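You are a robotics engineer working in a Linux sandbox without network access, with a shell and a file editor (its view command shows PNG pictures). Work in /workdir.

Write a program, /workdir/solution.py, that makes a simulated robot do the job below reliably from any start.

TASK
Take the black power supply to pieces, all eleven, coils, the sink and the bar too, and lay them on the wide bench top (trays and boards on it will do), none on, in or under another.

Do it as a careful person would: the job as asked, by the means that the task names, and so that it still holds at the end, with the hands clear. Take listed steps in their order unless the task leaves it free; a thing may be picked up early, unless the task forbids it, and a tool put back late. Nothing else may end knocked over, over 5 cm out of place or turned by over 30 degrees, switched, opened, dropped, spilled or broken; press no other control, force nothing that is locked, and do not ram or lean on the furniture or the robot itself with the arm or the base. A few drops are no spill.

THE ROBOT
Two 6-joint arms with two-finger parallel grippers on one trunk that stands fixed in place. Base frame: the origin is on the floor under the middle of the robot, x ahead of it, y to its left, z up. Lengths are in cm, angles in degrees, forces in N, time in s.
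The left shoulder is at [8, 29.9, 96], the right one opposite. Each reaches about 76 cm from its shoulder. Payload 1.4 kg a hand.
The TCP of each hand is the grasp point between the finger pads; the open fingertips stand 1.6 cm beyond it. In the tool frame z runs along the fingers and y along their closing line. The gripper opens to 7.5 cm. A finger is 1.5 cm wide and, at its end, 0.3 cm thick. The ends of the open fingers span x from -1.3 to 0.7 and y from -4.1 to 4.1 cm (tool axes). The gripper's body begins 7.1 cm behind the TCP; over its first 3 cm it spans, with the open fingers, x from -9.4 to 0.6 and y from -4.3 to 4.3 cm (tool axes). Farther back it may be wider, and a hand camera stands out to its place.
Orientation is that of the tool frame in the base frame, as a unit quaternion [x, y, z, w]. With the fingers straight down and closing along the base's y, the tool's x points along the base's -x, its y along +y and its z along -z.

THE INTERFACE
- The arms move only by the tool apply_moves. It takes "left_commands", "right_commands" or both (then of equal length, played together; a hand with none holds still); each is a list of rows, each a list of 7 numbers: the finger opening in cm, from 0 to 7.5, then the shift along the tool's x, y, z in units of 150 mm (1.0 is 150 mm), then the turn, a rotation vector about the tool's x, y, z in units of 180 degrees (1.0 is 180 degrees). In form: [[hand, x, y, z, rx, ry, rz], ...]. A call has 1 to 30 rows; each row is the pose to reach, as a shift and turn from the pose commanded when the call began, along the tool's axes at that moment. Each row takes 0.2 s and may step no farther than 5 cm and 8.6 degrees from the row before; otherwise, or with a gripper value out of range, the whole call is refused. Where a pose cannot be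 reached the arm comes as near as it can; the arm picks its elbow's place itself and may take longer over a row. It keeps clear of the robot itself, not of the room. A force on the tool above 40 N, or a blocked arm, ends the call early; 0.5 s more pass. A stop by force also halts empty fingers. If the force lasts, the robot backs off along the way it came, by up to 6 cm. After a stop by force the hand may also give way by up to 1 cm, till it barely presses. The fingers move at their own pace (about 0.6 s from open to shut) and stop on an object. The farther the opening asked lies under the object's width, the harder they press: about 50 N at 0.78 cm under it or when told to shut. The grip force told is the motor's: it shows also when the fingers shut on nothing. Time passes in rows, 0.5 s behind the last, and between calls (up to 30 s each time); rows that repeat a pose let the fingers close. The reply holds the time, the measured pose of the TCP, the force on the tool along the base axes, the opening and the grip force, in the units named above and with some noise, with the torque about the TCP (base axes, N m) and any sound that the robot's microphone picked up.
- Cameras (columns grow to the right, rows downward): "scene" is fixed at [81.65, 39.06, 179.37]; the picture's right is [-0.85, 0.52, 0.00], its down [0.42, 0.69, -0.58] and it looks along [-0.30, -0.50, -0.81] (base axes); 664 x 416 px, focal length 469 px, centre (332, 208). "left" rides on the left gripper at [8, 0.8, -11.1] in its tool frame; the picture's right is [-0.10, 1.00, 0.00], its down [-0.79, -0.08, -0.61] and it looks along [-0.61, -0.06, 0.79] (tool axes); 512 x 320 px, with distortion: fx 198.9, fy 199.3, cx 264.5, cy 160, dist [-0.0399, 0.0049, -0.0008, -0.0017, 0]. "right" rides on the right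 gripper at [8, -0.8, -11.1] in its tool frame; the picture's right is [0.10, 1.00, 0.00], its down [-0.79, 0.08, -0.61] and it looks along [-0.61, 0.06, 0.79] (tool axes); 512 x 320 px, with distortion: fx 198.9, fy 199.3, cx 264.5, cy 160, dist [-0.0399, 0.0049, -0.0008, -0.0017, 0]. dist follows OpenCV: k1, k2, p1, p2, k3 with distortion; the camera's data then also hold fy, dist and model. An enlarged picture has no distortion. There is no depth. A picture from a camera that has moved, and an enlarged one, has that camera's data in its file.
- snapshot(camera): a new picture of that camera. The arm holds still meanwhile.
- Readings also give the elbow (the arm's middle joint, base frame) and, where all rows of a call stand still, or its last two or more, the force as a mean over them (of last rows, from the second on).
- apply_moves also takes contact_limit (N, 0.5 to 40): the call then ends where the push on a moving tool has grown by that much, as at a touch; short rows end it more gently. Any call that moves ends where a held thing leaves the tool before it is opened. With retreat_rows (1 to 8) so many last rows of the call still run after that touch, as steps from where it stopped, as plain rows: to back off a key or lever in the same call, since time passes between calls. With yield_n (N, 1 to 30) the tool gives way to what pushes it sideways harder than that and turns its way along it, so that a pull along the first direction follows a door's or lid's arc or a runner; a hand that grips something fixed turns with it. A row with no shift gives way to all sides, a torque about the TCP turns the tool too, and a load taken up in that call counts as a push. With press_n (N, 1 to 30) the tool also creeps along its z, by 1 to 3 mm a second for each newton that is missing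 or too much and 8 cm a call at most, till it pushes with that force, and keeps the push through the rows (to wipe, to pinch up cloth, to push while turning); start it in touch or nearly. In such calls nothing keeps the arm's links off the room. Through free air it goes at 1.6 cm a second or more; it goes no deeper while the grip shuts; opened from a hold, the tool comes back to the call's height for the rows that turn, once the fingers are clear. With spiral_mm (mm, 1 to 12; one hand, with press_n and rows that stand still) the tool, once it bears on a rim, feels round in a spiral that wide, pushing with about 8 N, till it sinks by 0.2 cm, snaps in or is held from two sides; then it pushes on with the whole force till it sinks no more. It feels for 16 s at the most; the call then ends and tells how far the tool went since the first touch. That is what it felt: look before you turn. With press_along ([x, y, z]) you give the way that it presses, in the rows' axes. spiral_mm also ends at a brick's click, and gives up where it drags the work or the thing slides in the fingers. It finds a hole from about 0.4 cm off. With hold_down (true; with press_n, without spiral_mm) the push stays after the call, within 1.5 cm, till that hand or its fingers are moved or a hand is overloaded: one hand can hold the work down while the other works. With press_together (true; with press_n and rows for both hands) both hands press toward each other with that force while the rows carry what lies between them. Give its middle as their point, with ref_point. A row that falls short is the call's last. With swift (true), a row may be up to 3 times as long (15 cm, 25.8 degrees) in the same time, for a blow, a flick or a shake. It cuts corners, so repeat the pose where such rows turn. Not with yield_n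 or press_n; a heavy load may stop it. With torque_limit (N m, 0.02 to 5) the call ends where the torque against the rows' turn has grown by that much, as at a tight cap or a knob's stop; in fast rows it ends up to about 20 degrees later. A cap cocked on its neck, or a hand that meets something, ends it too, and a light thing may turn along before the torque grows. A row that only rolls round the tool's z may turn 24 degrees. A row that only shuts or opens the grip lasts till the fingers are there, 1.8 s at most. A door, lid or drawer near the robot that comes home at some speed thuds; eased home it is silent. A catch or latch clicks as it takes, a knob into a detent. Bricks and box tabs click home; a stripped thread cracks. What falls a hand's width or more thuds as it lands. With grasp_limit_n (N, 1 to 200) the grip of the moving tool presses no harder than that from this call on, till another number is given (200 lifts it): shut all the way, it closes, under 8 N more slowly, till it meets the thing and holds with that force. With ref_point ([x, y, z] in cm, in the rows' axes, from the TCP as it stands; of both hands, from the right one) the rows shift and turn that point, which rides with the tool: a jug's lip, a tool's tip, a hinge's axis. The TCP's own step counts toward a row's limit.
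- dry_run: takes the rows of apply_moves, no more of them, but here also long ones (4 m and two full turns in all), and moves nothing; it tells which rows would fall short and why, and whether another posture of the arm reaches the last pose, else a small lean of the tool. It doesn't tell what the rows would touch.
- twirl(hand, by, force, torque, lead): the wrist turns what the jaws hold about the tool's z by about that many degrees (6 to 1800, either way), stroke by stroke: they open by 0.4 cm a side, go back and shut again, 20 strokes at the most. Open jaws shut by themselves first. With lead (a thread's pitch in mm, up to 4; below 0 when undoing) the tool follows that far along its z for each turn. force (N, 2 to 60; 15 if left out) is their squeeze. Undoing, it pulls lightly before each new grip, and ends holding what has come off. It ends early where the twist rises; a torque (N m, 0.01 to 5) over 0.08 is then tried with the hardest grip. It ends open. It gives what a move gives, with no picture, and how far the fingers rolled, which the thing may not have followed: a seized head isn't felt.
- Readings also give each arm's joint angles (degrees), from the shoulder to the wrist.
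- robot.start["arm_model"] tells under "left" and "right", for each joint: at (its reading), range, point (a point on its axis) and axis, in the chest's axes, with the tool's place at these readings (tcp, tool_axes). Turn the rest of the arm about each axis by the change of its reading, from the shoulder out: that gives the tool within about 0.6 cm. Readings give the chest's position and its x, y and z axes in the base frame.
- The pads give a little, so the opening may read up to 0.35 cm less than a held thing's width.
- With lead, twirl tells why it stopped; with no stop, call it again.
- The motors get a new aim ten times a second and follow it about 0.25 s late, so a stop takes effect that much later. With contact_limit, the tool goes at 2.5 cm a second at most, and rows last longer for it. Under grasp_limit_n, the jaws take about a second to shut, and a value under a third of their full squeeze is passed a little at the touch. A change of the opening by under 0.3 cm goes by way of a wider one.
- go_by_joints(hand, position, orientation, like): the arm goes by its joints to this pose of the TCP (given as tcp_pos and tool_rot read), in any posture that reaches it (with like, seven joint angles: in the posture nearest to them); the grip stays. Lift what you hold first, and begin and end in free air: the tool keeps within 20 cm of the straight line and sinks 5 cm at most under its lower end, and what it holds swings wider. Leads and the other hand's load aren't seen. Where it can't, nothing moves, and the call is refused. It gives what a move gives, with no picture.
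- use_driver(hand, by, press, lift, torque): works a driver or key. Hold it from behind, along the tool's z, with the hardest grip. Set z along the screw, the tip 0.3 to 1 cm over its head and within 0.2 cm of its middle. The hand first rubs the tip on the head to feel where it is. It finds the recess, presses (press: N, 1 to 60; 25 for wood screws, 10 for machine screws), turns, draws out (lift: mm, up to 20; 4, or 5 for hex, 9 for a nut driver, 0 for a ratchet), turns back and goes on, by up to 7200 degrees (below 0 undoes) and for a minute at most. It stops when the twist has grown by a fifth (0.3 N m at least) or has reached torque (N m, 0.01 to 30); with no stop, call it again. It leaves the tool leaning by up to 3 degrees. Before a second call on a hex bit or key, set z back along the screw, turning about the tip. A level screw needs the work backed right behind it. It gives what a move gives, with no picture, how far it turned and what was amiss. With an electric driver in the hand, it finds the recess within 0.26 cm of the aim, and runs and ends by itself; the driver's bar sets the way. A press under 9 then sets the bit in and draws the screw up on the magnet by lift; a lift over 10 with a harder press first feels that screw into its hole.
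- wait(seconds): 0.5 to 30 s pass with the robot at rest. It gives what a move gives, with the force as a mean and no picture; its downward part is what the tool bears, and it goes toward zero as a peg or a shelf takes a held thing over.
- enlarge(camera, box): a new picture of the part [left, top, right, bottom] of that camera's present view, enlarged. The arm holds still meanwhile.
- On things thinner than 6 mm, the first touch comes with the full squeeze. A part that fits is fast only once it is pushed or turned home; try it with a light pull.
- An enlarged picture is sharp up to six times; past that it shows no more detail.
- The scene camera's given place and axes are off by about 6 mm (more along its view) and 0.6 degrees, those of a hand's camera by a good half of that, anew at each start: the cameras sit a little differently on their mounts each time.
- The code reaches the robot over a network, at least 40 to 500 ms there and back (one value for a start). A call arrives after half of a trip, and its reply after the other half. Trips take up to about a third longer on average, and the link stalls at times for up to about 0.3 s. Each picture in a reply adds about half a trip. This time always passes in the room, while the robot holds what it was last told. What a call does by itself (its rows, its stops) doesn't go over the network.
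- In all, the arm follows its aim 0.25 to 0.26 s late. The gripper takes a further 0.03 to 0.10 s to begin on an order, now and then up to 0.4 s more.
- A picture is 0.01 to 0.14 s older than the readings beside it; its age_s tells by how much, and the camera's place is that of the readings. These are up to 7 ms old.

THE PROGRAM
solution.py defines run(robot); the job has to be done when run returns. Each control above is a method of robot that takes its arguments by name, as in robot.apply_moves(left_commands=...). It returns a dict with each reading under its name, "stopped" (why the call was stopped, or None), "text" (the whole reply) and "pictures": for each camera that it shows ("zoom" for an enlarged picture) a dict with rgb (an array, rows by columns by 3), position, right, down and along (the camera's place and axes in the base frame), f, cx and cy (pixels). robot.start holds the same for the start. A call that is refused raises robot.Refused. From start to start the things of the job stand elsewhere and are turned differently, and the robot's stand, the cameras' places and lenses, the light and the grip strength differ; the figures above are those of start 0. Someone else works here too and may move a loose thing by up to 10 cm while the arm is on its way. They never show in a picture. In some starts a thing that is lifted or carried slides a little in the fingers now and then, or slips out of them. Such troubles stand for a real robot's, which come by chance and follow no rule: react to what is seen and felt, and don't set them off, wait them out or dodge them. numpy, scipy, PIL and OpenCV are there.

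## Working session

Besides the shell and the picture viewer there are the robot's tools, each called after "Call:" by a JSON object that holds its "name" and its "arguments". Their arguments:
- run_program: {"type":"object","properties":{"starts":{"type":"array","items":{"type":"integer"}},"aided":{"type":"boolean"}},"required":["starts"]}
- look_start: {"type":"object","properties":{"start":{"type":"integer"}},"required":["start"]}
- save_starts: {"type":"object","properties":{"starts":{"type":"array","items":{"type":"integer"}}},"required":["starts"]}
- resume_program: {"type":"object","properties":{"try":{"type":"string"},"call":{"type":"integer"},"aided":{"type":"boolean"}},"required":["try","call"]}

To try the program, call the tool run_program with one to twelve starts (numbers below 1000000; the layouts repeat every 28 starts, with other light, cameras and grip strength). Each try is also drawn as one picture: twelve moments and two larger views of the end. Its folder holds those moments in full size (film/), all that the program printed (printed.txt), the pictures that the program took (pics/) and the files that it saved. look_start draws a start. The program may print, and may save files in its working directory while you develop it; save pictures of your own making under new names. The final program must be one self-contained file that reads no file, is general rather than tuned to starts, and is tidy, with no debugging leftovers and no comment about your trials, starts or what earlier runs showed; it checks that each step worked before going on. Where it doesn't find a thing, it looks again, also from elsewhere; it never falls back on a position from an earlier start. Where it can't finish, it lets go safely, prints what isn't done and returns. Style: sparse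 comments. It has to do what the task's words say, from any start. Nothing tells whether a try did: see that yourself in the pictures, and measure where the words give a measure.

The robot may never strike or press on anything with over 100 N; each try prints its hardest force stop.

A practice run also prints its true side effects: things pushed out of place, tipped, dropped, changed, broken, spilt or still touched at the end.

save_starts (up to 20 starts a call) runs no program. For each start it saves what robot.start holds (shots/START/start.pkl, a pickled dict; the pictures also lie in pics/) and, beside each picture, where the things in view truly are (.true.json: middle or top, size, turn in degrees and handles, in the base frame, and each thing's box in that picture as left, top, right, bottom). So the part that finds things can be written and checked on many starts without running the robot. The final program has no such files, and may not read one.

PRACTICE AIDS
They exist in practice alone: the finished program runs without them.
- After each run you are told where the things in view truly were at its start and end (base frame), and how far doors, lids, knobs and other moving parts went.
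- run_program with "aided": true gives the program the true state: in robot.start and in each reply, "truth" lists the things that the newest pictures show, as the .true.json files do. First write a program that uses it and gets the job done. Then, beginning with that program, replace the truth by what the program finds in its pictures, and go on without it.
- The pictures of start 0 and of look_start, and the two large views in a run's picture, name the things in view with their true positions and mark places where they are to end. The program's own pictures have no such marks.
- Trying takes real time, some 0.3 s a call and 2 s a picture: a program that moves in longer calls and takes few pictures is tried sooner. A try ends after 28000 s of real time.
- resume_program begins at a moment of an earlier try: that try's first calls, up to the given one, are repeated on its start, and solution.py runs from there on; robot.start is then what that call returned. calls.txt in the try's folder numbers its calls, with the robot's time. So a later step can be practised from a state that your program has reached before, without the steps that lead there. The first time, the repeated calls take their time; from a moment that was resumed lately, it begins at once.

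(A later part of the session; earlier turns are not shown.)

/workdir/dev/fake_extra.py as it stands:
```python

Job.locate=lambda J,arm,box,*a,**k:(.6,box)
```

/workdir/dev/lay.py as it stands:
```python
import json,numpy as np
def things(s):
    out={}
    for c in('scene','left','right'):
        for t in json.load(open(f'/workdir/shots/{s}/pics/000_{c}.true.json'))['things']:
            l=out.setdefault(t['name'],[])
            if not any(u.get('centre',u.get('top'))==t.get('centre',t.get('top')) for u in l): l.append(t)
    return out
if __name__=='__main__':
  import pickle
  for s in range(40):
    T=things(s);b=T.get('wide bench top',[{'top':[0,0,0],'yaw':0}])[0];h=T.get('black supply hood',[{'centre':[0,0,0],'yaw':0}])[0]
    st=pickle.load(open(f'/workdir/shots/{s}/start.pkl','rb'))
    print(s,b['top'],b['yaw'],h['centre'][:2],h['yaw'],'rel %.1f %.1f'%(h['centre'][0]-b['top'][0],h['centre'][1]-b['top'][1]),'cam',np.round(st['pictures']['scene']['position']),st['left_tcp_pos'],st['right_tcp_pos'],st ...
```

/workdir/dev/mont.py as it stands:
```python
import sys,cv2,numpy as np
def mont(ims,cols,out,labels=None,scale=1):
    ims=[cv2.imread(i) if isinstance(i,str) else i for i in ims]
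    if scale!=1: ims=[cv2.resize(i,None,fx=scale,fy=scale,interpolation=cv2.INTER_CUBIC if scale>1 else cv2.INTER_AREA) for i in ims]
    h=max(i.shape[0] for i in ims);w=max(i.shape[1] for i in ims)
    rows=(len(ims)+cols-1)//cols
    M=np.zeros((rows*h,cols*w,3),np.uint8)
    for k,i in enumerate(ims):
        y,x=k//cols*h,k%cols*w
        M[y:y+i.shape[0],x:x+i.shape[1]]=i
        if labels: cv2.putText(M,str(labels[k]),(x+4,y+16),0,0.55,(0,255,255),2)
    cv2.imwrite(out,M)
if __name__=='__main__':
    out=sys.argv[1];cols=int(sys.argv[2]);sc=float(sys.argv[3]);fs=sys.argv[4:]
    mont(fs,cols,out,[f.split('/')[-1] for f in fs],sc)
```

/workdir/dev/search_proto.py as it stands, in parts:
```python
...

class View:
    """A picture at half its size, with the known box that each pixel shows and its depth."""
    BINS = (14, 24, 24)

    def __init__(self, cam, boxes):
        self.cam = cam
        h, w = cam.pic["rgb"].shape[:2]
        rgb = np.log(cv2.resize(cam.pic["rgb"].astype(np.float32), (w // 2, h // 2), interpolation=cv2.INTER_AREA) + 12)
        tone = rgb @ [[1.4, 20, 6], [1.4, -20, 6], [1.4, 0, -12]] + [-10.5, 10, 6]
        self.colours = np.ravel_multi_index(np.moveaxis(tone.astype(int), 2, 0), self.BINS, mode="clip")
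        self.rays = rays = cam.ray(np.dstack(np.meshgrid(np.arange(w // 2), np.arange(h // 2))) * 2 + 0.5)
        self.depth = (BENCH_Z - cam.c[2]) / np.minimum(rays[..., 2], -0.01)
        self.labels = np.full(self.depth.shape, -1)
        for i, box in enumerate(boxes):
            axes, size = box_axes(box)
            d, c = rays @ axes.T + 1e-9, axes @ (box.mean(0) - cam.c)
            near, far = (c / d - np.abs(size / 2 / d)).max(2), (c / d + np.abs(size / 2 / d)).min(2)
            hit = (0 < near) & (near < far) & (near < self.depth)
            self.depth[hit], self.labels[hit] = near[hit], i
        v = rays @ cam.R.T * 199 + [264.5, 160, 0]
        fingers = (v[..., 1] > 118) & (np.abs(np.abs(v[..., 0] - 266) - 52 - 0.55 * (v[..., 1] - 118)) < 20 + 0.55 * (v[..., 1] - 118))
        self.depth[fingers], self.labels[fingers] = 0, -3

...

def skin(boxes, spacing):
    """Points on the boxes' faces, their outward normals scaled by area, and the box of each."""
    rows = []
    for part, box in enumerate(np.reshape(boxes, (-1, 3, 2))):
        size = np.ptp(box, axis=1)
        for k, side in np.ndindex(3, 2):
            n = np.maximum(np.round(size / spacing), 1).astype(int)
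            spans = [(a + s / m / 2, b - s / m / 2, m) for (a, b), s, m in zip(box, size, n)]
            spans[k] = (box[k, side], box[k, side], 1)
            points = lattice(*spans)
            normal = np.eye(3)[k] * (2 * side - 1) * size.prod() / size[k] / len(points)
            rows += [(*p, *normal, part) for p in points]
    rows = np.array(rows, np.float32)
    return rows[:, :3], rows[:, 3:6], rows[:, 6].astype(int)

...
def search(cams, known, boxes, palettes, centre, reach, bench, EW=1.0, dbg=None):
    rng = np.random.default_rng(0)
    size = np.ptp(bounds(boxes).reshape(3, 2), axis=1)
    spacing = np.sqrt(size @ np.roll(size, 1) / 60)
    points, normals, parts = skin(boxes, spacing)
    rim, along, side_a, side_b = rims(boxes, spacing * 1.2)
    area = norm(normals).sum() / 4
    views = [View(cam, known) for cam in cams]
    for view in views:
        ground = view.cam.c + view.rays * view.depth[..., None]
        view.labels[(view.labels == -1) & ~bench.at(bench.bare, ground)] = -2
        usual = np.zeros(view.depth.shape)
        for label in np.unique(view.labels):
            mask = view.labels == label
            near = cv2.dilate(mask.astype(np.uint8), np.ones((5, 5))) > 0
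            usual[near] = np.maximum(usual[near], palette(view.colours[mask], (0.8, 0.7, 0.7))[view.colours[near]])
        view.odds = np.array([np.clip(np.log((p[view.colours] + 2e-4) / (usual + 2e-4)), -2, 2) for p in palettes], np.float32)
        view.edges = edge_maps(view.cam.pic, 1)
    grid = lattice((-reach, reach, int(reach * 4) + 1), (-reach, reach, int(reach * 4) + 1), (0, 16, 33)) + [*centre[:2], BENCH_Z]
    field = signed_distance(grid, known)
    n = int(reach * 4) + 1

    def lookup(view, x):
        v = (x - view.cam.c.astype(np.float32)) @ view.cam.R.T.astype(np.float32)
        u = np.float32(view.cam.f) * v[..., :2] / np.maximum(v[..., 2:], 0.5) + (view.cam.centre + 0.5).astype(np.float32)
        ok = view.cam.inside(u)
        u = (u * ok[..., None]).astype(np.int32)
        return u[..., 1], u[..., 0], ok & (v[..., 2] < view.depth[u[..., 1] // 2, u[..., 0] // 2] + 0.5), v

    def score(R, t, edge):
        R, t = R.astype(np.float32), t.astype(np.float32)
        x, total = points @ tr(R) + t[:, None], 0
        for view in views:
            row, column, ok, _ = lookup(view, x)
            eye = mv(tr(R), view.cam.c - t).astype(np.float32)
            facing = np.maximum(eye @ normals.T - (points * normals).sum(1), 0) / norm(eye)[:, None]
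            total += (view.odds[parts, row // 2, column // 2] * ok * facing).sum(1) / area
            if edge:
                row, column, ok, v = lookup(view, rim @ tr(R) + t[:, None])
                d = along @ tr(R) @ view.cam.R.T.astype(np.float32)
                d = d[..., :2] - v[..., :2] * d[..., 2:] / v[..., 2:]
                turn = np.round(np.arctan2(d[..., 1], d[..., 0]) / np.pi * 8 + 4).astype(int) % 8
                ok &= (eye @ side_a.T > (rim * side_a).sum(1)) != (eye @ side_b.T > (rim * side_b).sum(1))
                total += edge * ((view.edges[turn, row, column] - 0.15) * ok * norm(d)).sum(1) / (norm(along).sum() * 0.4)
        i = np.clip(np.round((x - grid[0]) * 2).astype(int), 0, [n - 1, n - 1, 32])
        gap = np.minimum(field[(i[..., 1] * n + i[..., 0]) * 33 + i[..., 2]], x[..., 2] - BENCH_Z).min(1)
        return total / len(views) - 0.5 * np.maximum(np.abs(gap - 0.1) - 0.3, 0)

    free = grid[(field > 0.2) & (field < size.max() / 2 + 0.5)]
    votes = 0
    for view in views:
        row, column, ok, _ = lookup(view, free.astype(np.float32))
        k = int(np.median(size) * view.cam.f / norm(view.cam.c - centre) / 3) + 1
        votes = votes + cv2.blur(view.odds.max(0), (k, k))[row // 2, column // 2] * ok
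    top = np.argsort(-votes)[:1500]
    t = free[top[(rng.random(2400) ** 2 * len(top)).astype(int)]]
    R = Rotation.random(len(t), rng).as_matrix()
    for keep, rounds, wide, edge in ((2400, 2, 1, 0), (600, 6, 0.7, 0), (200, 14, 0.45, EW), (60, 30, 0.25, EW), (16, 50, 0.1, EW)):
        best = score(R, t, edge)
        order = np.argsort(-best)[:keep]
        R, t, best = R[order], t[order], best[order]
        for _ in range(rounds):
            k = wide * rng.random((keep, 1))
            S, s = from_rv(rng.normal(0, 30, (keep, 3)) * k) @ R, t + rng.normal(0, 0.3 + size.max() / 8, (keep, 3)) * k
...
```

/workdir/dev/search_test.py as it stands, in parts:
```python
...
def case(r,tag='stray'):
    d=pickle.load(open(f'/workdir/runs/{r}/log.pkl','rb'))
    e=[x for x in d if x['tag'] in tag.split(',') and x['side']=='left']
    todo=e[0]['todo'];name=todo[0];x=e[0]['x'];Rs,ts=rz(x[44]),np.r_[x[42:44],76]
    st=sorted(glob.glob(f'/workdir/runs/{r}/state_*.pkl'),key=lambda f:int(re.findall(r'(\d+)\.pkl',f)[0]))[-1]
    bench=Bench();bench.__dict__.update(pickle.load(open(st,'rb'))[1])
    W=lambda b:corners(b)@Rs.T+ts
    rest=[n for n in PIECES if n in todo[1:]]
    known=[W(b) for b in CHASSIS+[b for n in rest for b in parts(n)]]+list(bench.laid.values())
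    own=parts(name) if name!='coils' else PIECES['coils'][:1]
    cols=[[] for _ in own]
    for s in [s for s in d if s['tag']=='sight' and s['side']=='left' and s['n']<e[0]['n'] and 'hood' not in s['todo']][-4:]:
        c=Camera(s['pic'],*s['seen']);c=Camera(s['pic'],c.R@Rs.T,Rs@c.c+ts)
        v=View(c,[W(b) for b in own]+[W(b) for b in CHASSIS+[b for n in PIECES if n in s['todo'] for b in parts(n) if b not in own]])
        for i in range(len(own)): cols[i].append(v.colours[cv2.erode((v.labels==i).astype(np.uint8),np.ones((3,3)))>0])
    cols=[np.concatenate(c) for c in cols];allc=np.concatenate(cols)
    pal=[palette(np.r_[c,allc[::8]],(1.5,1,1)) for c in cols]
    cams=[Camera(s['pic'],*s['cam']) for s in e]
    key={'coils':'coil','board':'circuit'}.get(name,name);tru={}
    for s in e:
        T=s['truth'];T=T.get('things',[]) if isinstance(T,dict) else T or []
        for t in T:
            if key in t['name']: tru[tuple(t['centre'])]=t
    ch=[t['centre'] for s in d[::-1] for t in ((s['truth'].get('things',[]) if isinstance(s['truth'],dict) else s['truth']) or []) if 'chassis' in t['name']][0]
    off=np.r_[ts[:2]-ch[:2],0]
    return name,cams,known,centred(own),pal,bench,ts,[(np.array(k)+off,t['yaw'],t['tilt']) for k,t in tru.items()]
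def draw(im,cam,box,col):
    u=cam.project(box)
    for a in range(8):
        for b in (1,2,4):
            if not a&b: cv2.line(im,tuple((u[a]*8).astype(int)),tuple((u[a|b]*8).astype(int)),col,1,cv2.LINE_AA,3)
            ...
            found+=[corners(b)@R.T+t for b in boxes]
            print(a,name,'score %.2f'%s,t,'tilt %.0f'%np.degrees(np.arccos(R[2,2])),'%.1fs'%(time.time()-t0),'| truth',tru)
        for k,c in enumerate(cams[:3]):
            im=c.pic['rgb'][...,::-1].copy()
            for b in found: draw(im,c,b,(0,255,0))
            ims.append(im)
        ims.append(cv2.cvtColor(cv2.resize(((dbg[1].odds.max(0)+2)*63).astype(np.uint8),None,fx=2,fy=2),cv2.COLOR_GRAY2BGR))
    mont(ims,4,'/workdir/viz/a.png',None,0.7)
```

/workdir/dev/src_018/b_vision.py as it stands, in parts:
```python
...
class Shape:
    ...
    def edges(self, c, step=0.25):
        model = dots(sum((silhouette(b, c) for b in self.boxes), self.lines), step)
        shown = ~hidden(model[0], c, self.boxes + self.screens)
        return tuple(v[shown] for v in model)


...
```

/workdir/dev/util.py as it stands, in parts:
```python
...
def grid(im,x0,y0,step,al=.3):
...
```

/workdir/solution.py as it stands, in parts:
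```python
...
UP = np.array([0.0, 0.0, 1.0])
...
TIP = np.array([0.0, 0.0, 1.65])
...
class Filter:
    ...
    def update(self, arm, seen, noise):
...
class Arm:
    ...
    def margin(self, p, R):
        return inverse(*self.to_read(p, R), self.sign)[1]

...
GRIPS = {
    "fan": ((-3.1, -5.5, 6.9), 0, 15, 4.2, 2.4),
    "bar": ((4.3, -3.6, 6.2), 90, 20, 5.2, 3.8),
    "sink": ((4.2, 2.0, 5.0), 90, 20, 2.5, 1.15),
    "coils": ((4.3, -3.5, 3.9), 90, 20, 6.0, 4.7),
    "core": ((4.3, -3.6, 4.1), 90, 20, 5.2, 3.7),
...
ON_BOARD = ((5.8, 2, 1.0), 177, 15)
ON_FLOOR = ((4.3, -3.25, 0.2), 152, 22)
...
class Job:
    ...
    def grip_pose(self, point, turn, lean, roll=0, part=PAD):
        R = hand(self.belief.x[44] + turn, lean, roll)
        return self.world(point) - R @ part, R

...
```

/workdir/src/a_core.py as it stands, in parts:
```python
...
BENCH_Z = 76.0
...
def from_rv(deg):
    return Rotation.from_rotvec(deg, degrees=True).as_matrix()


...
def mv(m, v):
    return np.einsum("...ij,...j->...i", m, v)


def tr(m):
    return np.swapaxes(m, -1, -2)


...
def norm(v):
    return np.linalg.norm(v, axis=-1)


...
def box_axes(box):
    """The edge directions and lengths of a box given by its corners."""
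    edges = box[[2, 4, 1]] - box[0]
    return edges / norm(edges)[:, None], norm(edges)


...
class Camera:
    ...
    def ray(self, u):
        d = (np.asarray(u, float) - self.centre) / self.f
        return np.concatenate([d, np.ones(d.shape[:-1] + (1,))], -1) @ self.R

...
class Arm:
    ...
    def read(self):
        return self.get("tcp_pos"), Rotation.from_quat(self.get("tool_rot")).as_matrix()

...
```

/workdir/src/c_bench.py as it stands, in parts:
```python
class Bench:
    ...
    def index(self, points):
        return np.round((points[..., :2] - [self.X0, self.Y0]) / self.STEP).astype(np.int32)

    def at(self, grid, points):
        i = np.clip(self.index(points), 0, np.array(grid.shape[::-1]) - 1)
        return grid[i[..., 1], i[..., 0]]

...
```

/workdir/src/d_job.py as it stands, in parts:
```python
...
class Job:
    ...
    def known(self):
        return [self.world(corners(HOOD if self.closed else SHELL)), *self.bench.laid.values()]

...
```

```bash
cd /workdir; python3 - <<'EOF'
s=open('dev/search_proto.py').read()
i=s.index('class View');j=s.index('def skin')
s=s[:i]+'''# Colours against the bench's, as logarithms: lightness, red over green, yellow over blue.
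BLACK, GREY, BROWN = (-1.35, 0, -0.07), (-0.7, 0, -0.02), (-0.9, 0.09, 0.11)
BEIGE, YELLOW, RUST = (-0.4, 0.05, 0.18), (-0.5, 0.08, 0.72), (-1.0, 0.4, 0.85)
MUSTARD, BRASS, WHITE, SHADE = (-0.7, 0.12, 0.45), (-0.9, 0.27, 0.97), (-0.05, -0.01, -0.06), (-0.25, 0.01, 0.04)
TONE_STEP = np.array([0.2, 0.03, 0.05])

def likeness(tone, colours):
    total = 0
    for colour in colours:
        spread = np.array([0.33, 0.035, 0.05]) + np.abs(colour) * [0, 0.2, 0.1]
        total += np.exp(-0.5 * (((tone - colour) / spread) ** 2).sum(-1)) * (TONE_STEP / spread).prod() / 15.7
    return total / len(colours)

class View:
    """A picture at half its size, with the depth of the known things and how usual each pixel is for them."""

    def __init__(self, cam, boxes, bench):
        self.cam = cam
        h, w = cam.pic["rgb"].shape[:2]
        rays = cam.ray(np.dstack(np.meshgrid(np.arange(w // 2), np.arange(h // 2))) * 2 + 0.5)
        self.depth = (BENCH_Z - cam.c[2]) / np.minimum(rays[..., 2], -0.01)
        labels = np.where(bench.at(bench.bare, cam.c + rays * self.depth[..., None]), -1, -2)
        for i, box in enumerate(boxes):
            axes, size = box_axes(box)
            d, c = rays @ axes.T + 1e-9, axes @ (box.mean(0) - cam.c)
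            near, far = (c / d - np.abs(size / 2 / d)).max(2), (c / d + np.abs(size / 2 / d)).min(2)
            hit = (0 < near) & (near < far) & (near < self.depth)
            self.depth[hit], labels[hit] = near[hit], i
        v = rays @ cam.R.T * 199 + [264.5, 160, 0]
        fingers = (v[..., 1] > 118) & (np.abs(np.abs(v[..., 0] - 266) - 52 - 0.55 * (v[..., 1] - 118)) < 20 + 0.55 * (v[..., 1] - 118))
        self.depth[fingers], labels[fingers] = 0, -3
        rgb = np.log(cv2.resize(cam.pic["rgb"].astype(np.float32), (w // 2, h // 2), interpolation=cv2.INTER_AREA) + 12)
        white = np.median(rgb[labels == -1], 0)
        self.tone = (rgb - white) @ [[1 / 3, 1, 0.5], [1 / 3, -1, 0.5], [1 / 3, 0, -1]]
        shape = (16, 32, 32)
        bins = np.ravel_multi_index(np.moveaxis((self.tone / TONE_STEP + [12, 10, 7]).astype(int), 2, 0), shape, mode="clip")
        self.usual = 0.3 * likeness(self.tone, [SHADE]) * (labels == -1)
        for label in np.unique(labels):
            mask = labels == label
            near = cv2.dilate(mask.astype(np.uint8), np.ones((5, 5))) > 0
            share = gaussian_filter(np.bincount(bins[mask], minlength=np.prod(shape)).reshape(shape) / mask.sum(), 1.0)
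            self.usual[near] = np.maximum(self.usual[near], share.ravel()[bins[near]])
        self.trust = np.where(labels == -2, 0.7, 2)

    def odds(self, colours):
        return np.clip(np.log((likeness(self.tone, colours) + 1e-4) / (self.usual + 1e-4)), -2, self.trust)

'''+s[j:]
i=s.index('    views = [View(cam, known)');j=s.index('        view.edges')
s=s[:i]+'''    views = [View(cam, known, bench) for cam in cams]
    for view in views:
        view.odds = np.array([view.odds(c) for c in palettes], np.float32)
'''+s[j:]
open('dev/search_proto.py','w').write(s)
s=open('dev/search_test.py').read()
i=s.index('    cols=[[] for');j=s.index('    cams=[')
s=s[:i]+'''    pal={'fan':[[BLACK]],'bar':[[BROWN]],'core':[[BROWN]]*3,'sink':[[GREY,GREY,BLACK]],'coils':[[BEIGE,YELLOW,YELLOW,RUST]],'board':[[MUSTARD],[BLACK,YELLOW],[YELLOW],[BLACK],[BLACK]]}[name]
    if r.startswith('021'): known.append(W((8,24,-4,9,0,13)))
'''+s[j:]
open('dev/search_test.py','w').write(s)
EOF
python3 dev/search_test.py 021_start2 021_start6 021_start14 021_start17 021_start26 021_start20 021_start18:stray2
```

```text
021_start2 fan score 0.26 [26.19  9.82 80.07] tilt 174 4.8s | truth [(array([39.36,  5.02, 80.  ]), -91.0, 52)]
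021_start6 fan score 0.56 [47.19 13.95 77.93] tilt 85 4.6s | truth [(array([47.44, 14.05, 77.7 ]), -73.0, 92)]
021_start14 bar score 0.52 [40.7   4.72 77.08] tilt 84 4.5s | truth [(array([40.76,  4.51, 77.1 ]), 87.0, 161)]
021_start17 coils score 0.06 [55.77 -2.99 89.78] tilt 52 4.2s | truth [(array([45.24,  9.68, 78.6 ]), -126.0, 76), (array([52.04, -0.52, 79.1 ]), -106.0, 157)]
021_start17 coils score 0.04 [53.84 -8.61 91.11] tilt 95 4.2s | truth [(array([45.24,  9.68, 78.6 ]), -126.0, 76), (array([52.04, -0.52, 79.1 ]), -106.0, 157)]
021_start26 coils score 0.37 [44.24 -2.97 79.14] tilt 161 4.5s | truth [(array([45.94, -1.04, 78.8 ]), -104.0, 180), (array([42.94, -2.74, 80.1 ]), -124.0, 105)]
021_start26 coils score 0.03 [ 52.84 -10.15  84.71] tilt 75 4.3s | truth [(array([45.94, -1.04, 78.8 ]), -104.0, 180), (array([42.94, -2.74, 80.1 ]), -124.0, 105)]
021_start20 core score 0.55 [44.12  7.08 78.43] tilt 88 5.4s | truth [(array([45.01,  6.33, 77.9 ]), -141.0, 87)]
021_start18:stray2 sink score 0.59 [64.46 30.37 78.56] tilt 88 4.8s | truth [(array([65.35, 29.47, 78.6 ]), -75.0, 90)]
```

View /workdir/viz/a.png

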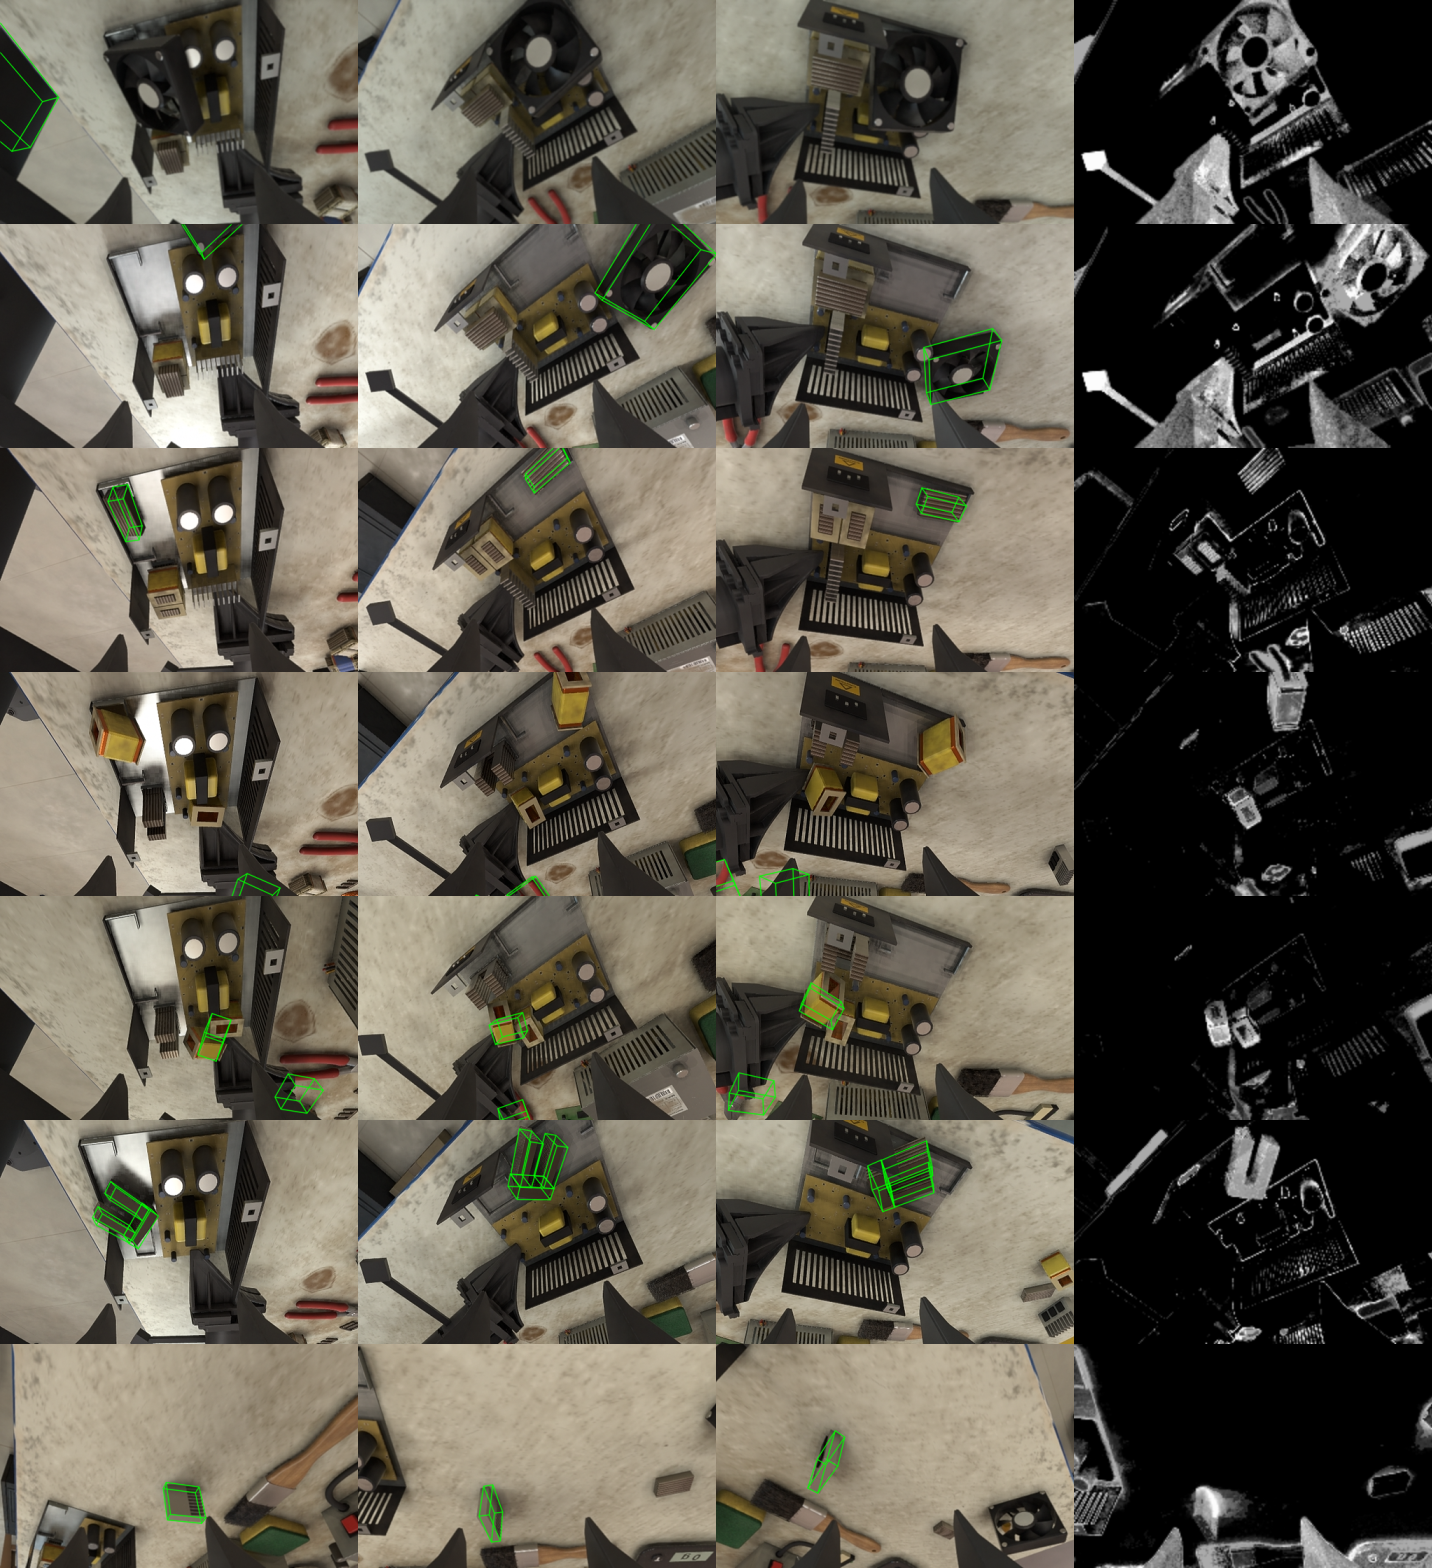

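```bash
cd /workdir; python3 - <<'EOF'
s=open('dev/search_proto.py').read()
s=s.replace("(self.usual + 1e-4)), -2, self.trust)","(self.usual + 1e-4)) + 0.7, -1.2, self.trust)").replace("labels == -2, 0.7, 2)","labels == -2, 1, 2)")
i=s.index('    def score(R, t, edge)');j=s.index('    free = ')
s=s[:i]+'''    def score(R, t, edge):
        R, t = R.astype(np.float32), t.astype(np.float32)
        x, total = points @ tr(R), 0
        for k, view in enumerate(views):
            at = t[:, :1] + t[:, k + 1:k + 2]
            row, column, ok, _ = lookup(view, x + at)
            eye = mv(tr(R), view.cam.c - at[:, 0]).astype(np.float32)
            facing = np.maximum(eye @ normals.T - (points * normals).sum(1), 0) / norm(eye)[:, None]
            total += (np.where(ok, view.odds[parts, row // 2, column // 2], -0.3) * facing).sum(1) / area
            total -= 0.4 * (t[:, k + 1] ** 2).sum(1)
            if edge:
                row, column, ok, v = lookup(view, rim @ tr(R) + at)
                d = along @ tr(R) @ view.cam.R.T.astype(np.float32)
                d = d[..., :2] - v[..., :2] * d[..., 2:] / v[..., 2:]
                turn = np.round(np.arctan2(d[..., 1], d[..., 0]) / np.pi * 8 + 4).astype(int) % 8
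                ok &= (eye @ side_a.T > (rim * side_a).sum(1)) != (eye @ side_b.T > (rim * side_b).sum(1))
                total += edge * ((view.edges[turn, row, column] - 0.15) * ok * norm(d)).sum(1) / (norm(along).sum() * 0.4)
        x = x + t[:, :1]
        i = np.clip(np.round((x - grid[0]) * 2).astype(int), 0, [n - 1, n - 1, 32])
        gap = np.minimum(field[(i[..., 1] * n + i[..., 0]) * 33 + i[..., 2]], x[..., 2] - BENCH_Z).min(1)
        return total / len(views) - 0.5 * np.maximum(np.abs(gap - 0.1) - 0.3, 0)

'''+s[j:]
i=s.index('    t = free[top')
s=s[:i]+'''    t = np.zeros((2400, len(views) + 1, 3))
    t[:, 0] = free[top[(rng.random(2400) ** 2 * len(top)).astype(int)]]
    R = Rotation.random(len(t), rng).as_matrix()
    for keep, rounds, wide, edge in ((2400, 2, 1, 0), (600, 8, 0.7, 0), (200, 24, 0.45, EW), (60, 60, 0.25, EW), (16, 100, 0.1, EW)):
        best = score(R, t, edge)
        order = np.argsort(-best)[:keep]
        R, t, best = R[order], t[order], best[order]
        for _ in range(rounds):
            k = wide * rng.random((keep, 1))
            S = from_rv(rng.normal(0, 30, (keep, 3)) * k) @ R
            s = t + rng.normal(0, 1, t.shape) * k[..., None] * np.r_[0.3 + size.max() / 8, [0.5 * (edge > 0)] * len(views)][:, None]
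            new = score(S, s, edge)
            better = new > best
            R[better], t[better], best[better] = S[better], s[better], new[better]
    k = best.argmax()
    if dbg is not None: dbg.append((views, t[k, 1:]))
    return best[k], R[k], t[k, 0]
'''
s=s.replace("cv2.blur(view.odds.max(0), (k, k))[row // 2, column // 2] * ok","np.where(ok, cv2.blur(view.odds.max(0), (k, k))[row // 2, column // 2], -0.3)")
open('dev/search_proto.py','w').write(s)
s=open('dev/search_test.py').read()
s=s.replace("for b in found: draw(im,c,b,(0,255,0))","for m,b in enumerate(found): draw(im,c,b+dbg[m//len(boxes)][1][k],(0,255,0))").replace("dbg[1].odds","dbg[0][0][1].odds").replace("'| truth',tru","norm(dbg[-1][1]),'| truth',tru")
s=s.replace("    mont(ims,4,'/workdir/viz/a.png',None,0.7)","    mont(ims,4,'/workdir/viz/a.png',None,0.6)")
open('dev/search_test.py','w').write(s)
EOF
python3 dev/search_test.py 021_start2 021_start14 021_start17 021_start26 021_start20 021_start18:stray2
```

```text
021_start2 fan score 0.88 [39.01  5.21 79.34] tilt 95 6.1s [0.3  0.44 0.06] | truth [(array([39.36,  5.02, 80.  ]), -91.0, 52)]
021_start14 bar score 1.40 [40.8   4.69 77.36] tilt 42 6.3s [0.07 0.3  0.15] | truth [(array([40.76,  4.51, 77.1 ]), 87.0, 161)]
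021_start17 coils score 1.05 [45.22  9.85 78.28] tilt 21 5.6s [0.35 0.22 0.21] | truth [(array([45.24,  9.68, 78.6 ]), -126.0, 76), (array([52.04, -0.52, 79.1 ]), -106.0, 157)]
021_start17 coils score 0.95 [52.   -0.46 79.05] tilt 25 6.2s [0.21 0.37 0.05] | truth [(array([45.24,  9.68, 78.6 ]), -126.0, 76), (array([52.04, -0.52, 79.1 ]), -106.0, 157)]
021_start26 coils score 1.04 [43.19 -3.   79.35] tilt 75 5.5s [0.29 0.08 0.17] | truth [(array([45.94, -1.04, 78.8 ]), -104.0, 180), (array([42.94, -2.74, 80.1 ]), -124.0, 105)]
021_start26 coils score 0.86 [46.18 -1.34 78.32] tilt 88 5.3s [0.28 0.14 0.32] | truth [(array([45.94, -1.04, 78.8 ]), -104.0, 180), (array([42.94, -2.74, 80.1 ]), -124.0, 105)]
021_start20 core score 1.14 [44.26  6.8  78.31] tilt 83 6.6s [0.33 0.21 0.37] | truth [(array([45.01,  6.33, 77.9 ]), -141.0, 87)]
021_start18:stray2 sink score 0.90 [64.26 30.07 77.99] tilt 88 6.3s [0.41 0.29 0.12] | truth [(array([65.35, 29.47, 78.6 ]), -75.0, 90)]
```

View /workdir/viz/a.png

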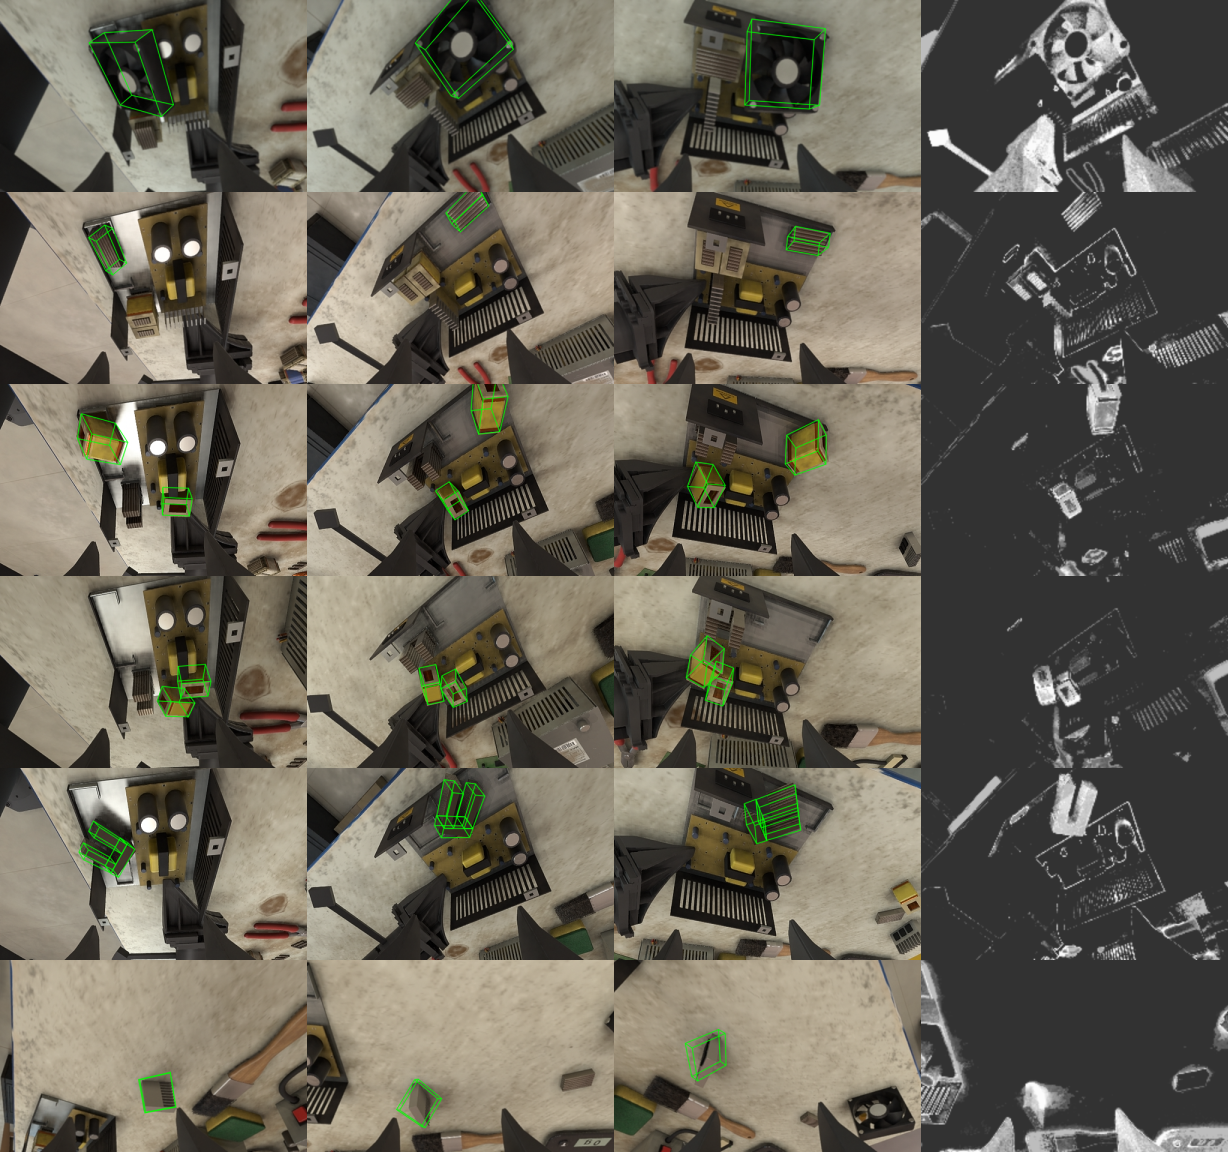

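```bash
cd /workdir; cat > /tmp/m.py <<'EOF'
import sys,pickle,glob,re
sys.path.insert(0,'/workdir')
from solution import *
class R: start=pickle.load(open('/workdir/shots/0/start.pkl','rb'))
for r in ['021_start15','021_start18','021_start17','021_start20','021_start1','021_start14']:
    st=sorted(glob.glob(f'/workdir/runs/{r}/state_*.pkl'),key=lambda f:int(re.findall(r'(\d+)\.pkl',f)[0]))[5]
    b,be,s,arms=pickle.load(open(st,'rb'));J=Job(R);J.belief.__dict__.update(b)
    print(r,J.belief.x[42:],s['work_pose'],s['todo'][0])
    for n,(tip,turn,lean,*_) in GRIPS.items():
        print('  ',n,[ (l,np.round([J.left.margin(J.grip_pose(tip,turn,l)[0]+h*UP,J.grip_pose(tip,turn,l)[1]) for h in (0,2.8,4.5)]).astype(int).tolist()) for l in (lean,lean+6,lean+12)]) if n in('sink','board','bar','fan') else 0
    print('   hold',[np.round(J.right.margin(*J.grip_pose(w[0],w[1],55,90,TIP))) for w in (ON_BOARD,ON_FLOOR)])
EOF
python3 /tmp/m.py; cat dev/fake.py
```

```text
021_start15 [ 48.31  -0.69 -96.17] [  48.3    -0.22 -100.  ] sink
   fan [(15, [36, 30, 27]), (21, [41, 35, 32]), (27, [45, 40, 37])]
   bar [(20, [28, 24, 20]), (26, [38, 34, 32]), (32, [47, 44, 42])]
   sink [(20, [-4, -17, -25]), (26, [17, 12, 9]), (32, [29, 26, 24])]
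   board [(22, [24, 20, 18]), (28, [35, 33, 31]), (34, [45, 43, 42])]
   hold [np.float64(35.0), np.float64(48.0)]
021_start18 [ 54.63  12.89 -95.33] [ 53.3   12.89 -99.89] sink
   fan [(15, [31, 26, 22]), (21, [32, 26, 23]), (27, [32, 27, 23])]
   bar [(20, [45, 42, 40]), (26, [55, 52, 50]), (32, [64, 61, 59])]
   sink [(20, [22, 18, 15]), (26, [36, 32, 30]), (32, [46, 44, 42])]
   board [(22, [34, 32, 29]), (28, [45, 43, 41]), (34, [55, 53, 52])]
   hold [np.float64(2.0), np.float64(46.0)]
021_start17 [ 49.99   3.73 -94.25] [  48.8     3.58 -100.  ] bar
   fan [(15, [34, 29, 26]), (21, [38, 33, 30]), (27, [42, 37, 33])]
   bar [(20, [33, 29, 26]), (26, [42, 39, 37]), (32, [51, 48, 46])]
   sink [(20, [6, -1, -7]), (26, [22, 18, 15]), (32, [34, 31, 29])]
   board [(22, [27, 24, 22]), (28, [39, 36, 34]), (34, [48, 46, 45])]
   hold [np.float64(37.0), np.float64(52.0)]
021_start20 [ 49.47   4.91 -96.41] [  49.3    4.4 -100. ] sink
   fan [(15, [32, 27, 23]), (21, [35, 30, 27]), (27, [38, 33, 30])]
   bar [(20, [37, 33, 30]), (26, [46, 43, 41]), (32, [55, 52, 50])]
   sink [(20, [12, 7, 2]), (26, [27, 23, 21]), (32, [38, 35, 33])]
   board [(22, [30, 27, 25]), (28, [41, 39, 37]), (34, [51, 49, 47])]
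   hold [np.float64(40.0), np.float64(45.0)]
021_start1 [ 41.47   1.08 -99.91] [  42    2 -100] sink
   fan [(15, [38, 33, 29]), (21, [42, 36, 33]), (27, [46, 40, 36])]
   bar [(20, [45, 40, 37]), (26, [54, 49, 45]), (32, [63, 57, 54])]
   sink [(20, [35, 32, 29]), (26, [45, 42, 40]), (32, [53, 51, 49])]
   board [(22, [49, 47, 44]), (28, [57, 55, 54]), (34, [65, 63, 62])]
   hold [np.float64(39.0), np.float64(26.0)]
021_start14 [ 45.46  -0.79 -97.52] [  45.3   -1.  -100. ] bar
   fan [(15, [35, 29, 26]), (21, [39, 34, 31]), (27, [44, 38, 35])]
   bar [(20, [35, 31, 28]), (26, [44, 41, 38]), (32, [52, 49, 47])]
   sink [(20, [11, 5, 0]), (26, [25, 22, 19]), (32, [36, 33, 31])]
   board [(22, [32, 29, 27]), (28, [42, 40, 38]), (34, [51, 49, 48])]
   hold [np.float64(38.0), np.float64(39.0)]
import sys,time;sys.path.insert(0,'/workdir');sys.path.insert(0,'/workdir/dev')
import solution as S,numpy as np,cv2,pickle,io,contextlib
from solution import *
from lay import things
from mont import mont
from scipy.spatial.distance import cdist
CL=[(7.5,12.5,24,46,0,1.7),(13,28,4,20,0,8.5),(6.5,22,-13,-5,0,1.5),(8,13,-35,-20,0,4),(7,20,-60,-38,0,2.6),(8,30,50,67,0,2),(22,40,-60,20,0,10),(6,10,-2,2,0,.01)]
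def bd(points,boxes):
    b=np.reshape(boxes,(-1,3,2));d=np.abs(points[...,None,:]-b.mean(2))-np.ptp(b,axis=2)/2
    return (norm(np.maximum(d,0))+np.minimum(d.max(-1),0)).min()
class Fake:
    class Refused(Exception): pass
    def __init__(s,n):
        T=things(n);st=pickle.load(open(f'/workdir/shots/{n}/start.pkl','rb'))
        s.b=np.array({3:[50,-12],10:[50,-7]}.get(n) or T['wide bench top'][0]['top'][:2]);h=T['black supply hood'][0];s.sup=np.r_[h['centre'][:2],h['yaw']]
        s.P={a:[np.array(st[a+'_tcp_pos']),Rotation.from_quat(st[a+'_tool_rot']).as_matrix(),7.5] for a in('left','right')}
        s.t=0;s.obj={'left':0,'right':0};s.start=s.reply();s.worst={};s.job=None
    def reply(s):
        r=dict(time=s.t,text='',stopped=None)
        for a,(p,R,w) in s.P.items(): r.update({a+'_tcp_pos':p,a+'_tool_rot':Rotation.from_matrix(R).as_quat(),a+'_grip_width':w,a+'_ft_force':[0,0,0]})
        return r
    def low(s,k,v):
        if v<s.worst.get(k,(9e9,))[0]: s.worst[k]=(round(float(v),1),s.job.todo[0] if s.job.todo else 'end',S.SPY[0].n)
    def apply_moves(s,swift=False,contact_limit=None,**kw):
        (k,rows),=kw.items();a=k[:-9];p0,R0,_=s.P[a];p,R=p0,R0;m=3 if swift else 1;sg=1 if a=='left' else -1;J=s.job
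        assert len(rows)<=30
        o='left' if a=='right' else 'right';op=s.P[o][0]+hand_points(s.P[o][2])@s.P[o][1].T
        for r in rows:
            q=p0+R0@r[1:4]*15;Q=R0@from_rv(np.array(r[4:])*180)
            assert norm(q-p)<=5*m and norm(to_rv(R.T@Q))<=8.6*m,(norm(q-p),norm(to_rv(R.T@Q)))
            s.t+=max(.2,norm(q-p)/2.5 if contact_limit else 0);p,R=q,Q
            s.low('margin',inverse(p,R,sg)[1]);pts=p+hand_points(max(r[0],s.obj[a]))@R.T
            s.low('hands',cdist(pts,op).min())
            loc=(pts-np.r_[s.sup[:2],76])@rz(s.sup[2])
            if r[0]>0: s.low('supply',bd(loc,[SHELL] if J.closed and not s.obj[a] else CHASSIS[1:]) if not(J.todo and J.todo[0]=='hood' and len(J.bench.laid)>2) else 9)
            if s.obj[a] and getattr(J,a).loaded and hasattr(s,'load'):
                L=p+s.load@R.T;L=L[0]+lattice((0,1,7),(0,1,7),(0,1,2))@[L[2]-L[0],L[4]-L[0],L[1]-L[0]]
                if L[:,2].min()>77: s.low('load',min(clearance(L+0*UP,[c for c in J.known()[1:]+[corners(b)+np.r_[s.b,76] for b in CL]+[J.world(corners(SHELL))]])+0,9))
            s.low('clutter',bd(pts-np.r_[s.b,76],CL))
            for n,c in J.bench.laid.items():
                if J.todo and n!=J.todo[0] and not(J.todo[0]=='second coil' and 'coil' in n):
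                    ax=np.array([c[2]-c[0],c[4]-c[0],c[1]-c[0]]);L=norm(ax);s.low('laid',bd((pts-c[0])@(ax/L[:,None]).T,[(0,L[0],0,L[1],0,L[2])]))
        if rows[0][0]>0: s.obj[a]=0
        s.P[a]=[p,R,max(rows[0][0],s.obj[a])];s.t+=.8
        return s.reply()
    def enlarge(s,camera,box):
        A=getattr(s.job,camera);p,R,_=s.P[camera];ax=A.cam_axes@R.T;s.t+=.4
        pic=dict(position=p+R@A.cam_at,right=ax[0],down=ax[1],along=ax[2],f=199,cx=264.5,cy=160,rgb=np.full((320,512,3),120,np.uint8));c=Camera(pic)
        yy,xx=np.mgrid[:320,:512];h=c.hit(np.dstack([xx,yy]),76)-np.r_[s.b,76]
        pic['rgb'][(abs(h[...,0]-10)<32.5)&(abs(h[...,1])<70)&(c.ray(np.dstack([xx,yy]))[...,2]<0)]=220
        for pts in [corners(b)+np.r_[s.b,76] for b in CL]+[corners(SHELL)@rz(s.sup[2]).T+np.r_[s.sup[:2],76]]+list(s.job.bench.laid.values()):
            if ((pts-c.c)@c.R[2]).min()>2: cv2.fillConvexPoly(pic['rgb'],cv2.convexHull(c.project(pts).astype(np.int32)),(50,50,50))
        return dict(pictures=dict(zoom=pic))
F=[None]
def sight(J,arm,reach=4,turn=8): J.belief.x[42:]=F[0].sup;F[0].t+=.7;return True
Job.sight=sight;S.measure_tips=lambda a,p:a.tip_seen;S.snap=lambda *a:0;S.keep=lambda *a,**k:0
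_c=Job.close_on
def close_on(J,arm,width,slack=.45): F[0].obj[arm.name]=width;_c(J,arm,width,slack)
Job.close_on=close_on
_l=Job.let_go
def let_go(J,arm): F[0].sup=J.belief.x[42:].copy();_l(J,arm)
Job.let_go=let_go
_y=Job.lay
def lay(J,arm,name,p,R,load): F[0].load=(load-p)@R;r=_y(J,arm,name,p,R,load);del F[0].load;return r
Job.lay=lay
_i=Job.__init__
def init(J,r): _i(J,r);F[0].job=J
Job.__init__=init
_d=Job.descend
def descend(J,arm,p,R): F[0].low('descend',min(arm.margin(p+k*UP,R) for k in(0,2.8)));_d(J,arm,p,R)
Job.descend=descend
S.braced=lambda p,R,s,f:(p,R)
if hasattr(Job,'locate'): exec(open('/workdir/dev/fake_extra.py').read())
ims=[];import os;os.chdir('/tmp')
for n in map(int,sys.argv[1:]):
    F[0]=f=Fake(n);t0=time.time();o=io.StringIO()
    with contextlib.redirect_stdout(o): S.run(f)
    open(f'/tmp/fake{n}.txt','w').write(o.getvalue());pickle.dump((f.job.bench,f.job.belief,f.job.work_pose,f.job.todo),open(f"/tmp/fake{n}.pkl","wb"))
    J=f.job;print(n,f.b,'t %d cpu %d'%(f.t,time.time()-t0),J.todo,f.worst,[l[:150] for l in o.getvalue().split('\n') if 'TROUBLE' in l or 'Error' in l][:2])
    B=J.bench;im=np.dstack([B.bare*150+B.seen*60]*3).astype(np.uint8);im=cv2.resize(im,None,fx=2,fy=2,interpolation=0)
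    for c in J.known(): cv2.fillConvexPoly(im,cv2.convexHull(((c[:,:2]-[B.X0,B.Y0])*4).astype(np.int32)),(0,0,255))
    ims.append(np.ascontiguousarray(im.transpose(1,0,2)[::-1,::-1][40:300]))
mont(ims,2,'/workdir/viz/a.png',sys.argv[1:],1)
```

```bash
cd /workdir; for r in 019_start18 021_start18; do grep -B8 -A7 "hand's way" runs/$r/printed.txt | sed -E 's/([0-9]\.[0-9]{2})[0-9]+/\1/g' | cut -c1-190 | head -17; echo; done; cat dev/fake_extra.py
```

```text
[228 372] sight l score 0.53 share 0.58 surprise 3.1 [-0.12 -0.07  0.05]
[235 382] >> heard: pop
[235 382] pull 1.06 1.72 [-0.4  1.  -0.9] 3.81
[236 383] lay bar [62.   47.   78.17] turn 39.83
[238 393] down [ 0.02 -0.01 -0.15] [1.3 0.3 1. ] 3.81
[240 396] ===== sink [ 54.48  13.28 -94.2 ]
[244 401] sight l score 0.61 share 0.63 surprise 1.9 [0.04 0.02 0.14]
[246 403] sight l score 0.43 share 0.59 surprise 0.8 [-0.07 -0.03 -0.02]
[250 409] TROUBLE something is in the hand's way ['step:1272', 'take_out:1187', 'descend:906'] w 2.45 0.0
sink: something is in the hand's way
[255 423] ===== sink [ 54.5  13.3 -94.3]
[257 426] sight l score 0.62 share 0.64 surprise 1.9 [-0.09  0.06  0.14]
[260 433] sight r score 0.55 share 0.65 surprise 174.0 [1.47 1.56 0.2 ]
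[263 438] sight r score 0.55 share 0.61 surprise 6.4 [-0.11 -0.06 -0.06]
[267 447] held [-0.18  0.18  0.15] [-0.24  0.41 -0.24] [-1.7 -1.5 14.6]
[271 452] sight l score 0.62 share 0.62 surprise 175.2 [-2.07 -0.17  0.11]
[273 454] sight l score 0.43 share 0.58 surprise 2.1 [-0.07  0.1  -0.04]

[225 361] sight l score 0.54 share 0.57 surprise 2.8 [-0.06 -0.08  0.05]
[231 371] >> heard: pop
[231 371] pull 1.12 1.65 [ 2.4 -0.9 -1.2] 3.8
[232 373] lay bar [61.  53.  78.1] turn 19.87
[234 383] down [ 0.04  0.08 -0.12] [-0.7  0.2 -0.7] 3.8
[236 386] ===== sink [ 54.63  12.89 -95.33]
[240 391] sight l score 0.62 share 0.64 surprise 3.6 [-0.06 -0.01  0.2 ]
[242 393] sight l score 0.42 share 0.60 surprise 1.7 [-0.09  0.03 -0.03]
[248 401] TROUBLE something is in the hand's way ['step:1291', 'take_out:1206', 'descend:920'] w 2.46 0.0
sink: something is in the hand's way
[253 415] ===== sink [ 54.64  12.87 -95.19]
[255 418] sight l score 0.62 share 0.62 surprise 1.2 [-0.07  0.05  0.09]
[258 426] sight r score 0.54 share 0.65 surprise 203.0 [1.51 1.65 0.17]
[261 431] sight r score 0.53 share 0.65 surprise 8.1 [-0.12 -0.02 -0.13]
[265 440] held [-0.09  0.15  0.17] [-0.23  0.38 -0.32] [-2.5 -2.1 14.2]
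[269 444] sight l score 0.59 share 0.63 surprise 198.8 [-2.14 -0.1   0.07]
[271 447] sight l score 0.44 share 0.58 surprise 1.6 [-0.06  0.07  0.02]


Job.locate=lambda J,arm,box,*a,**k:(.6,box)
```

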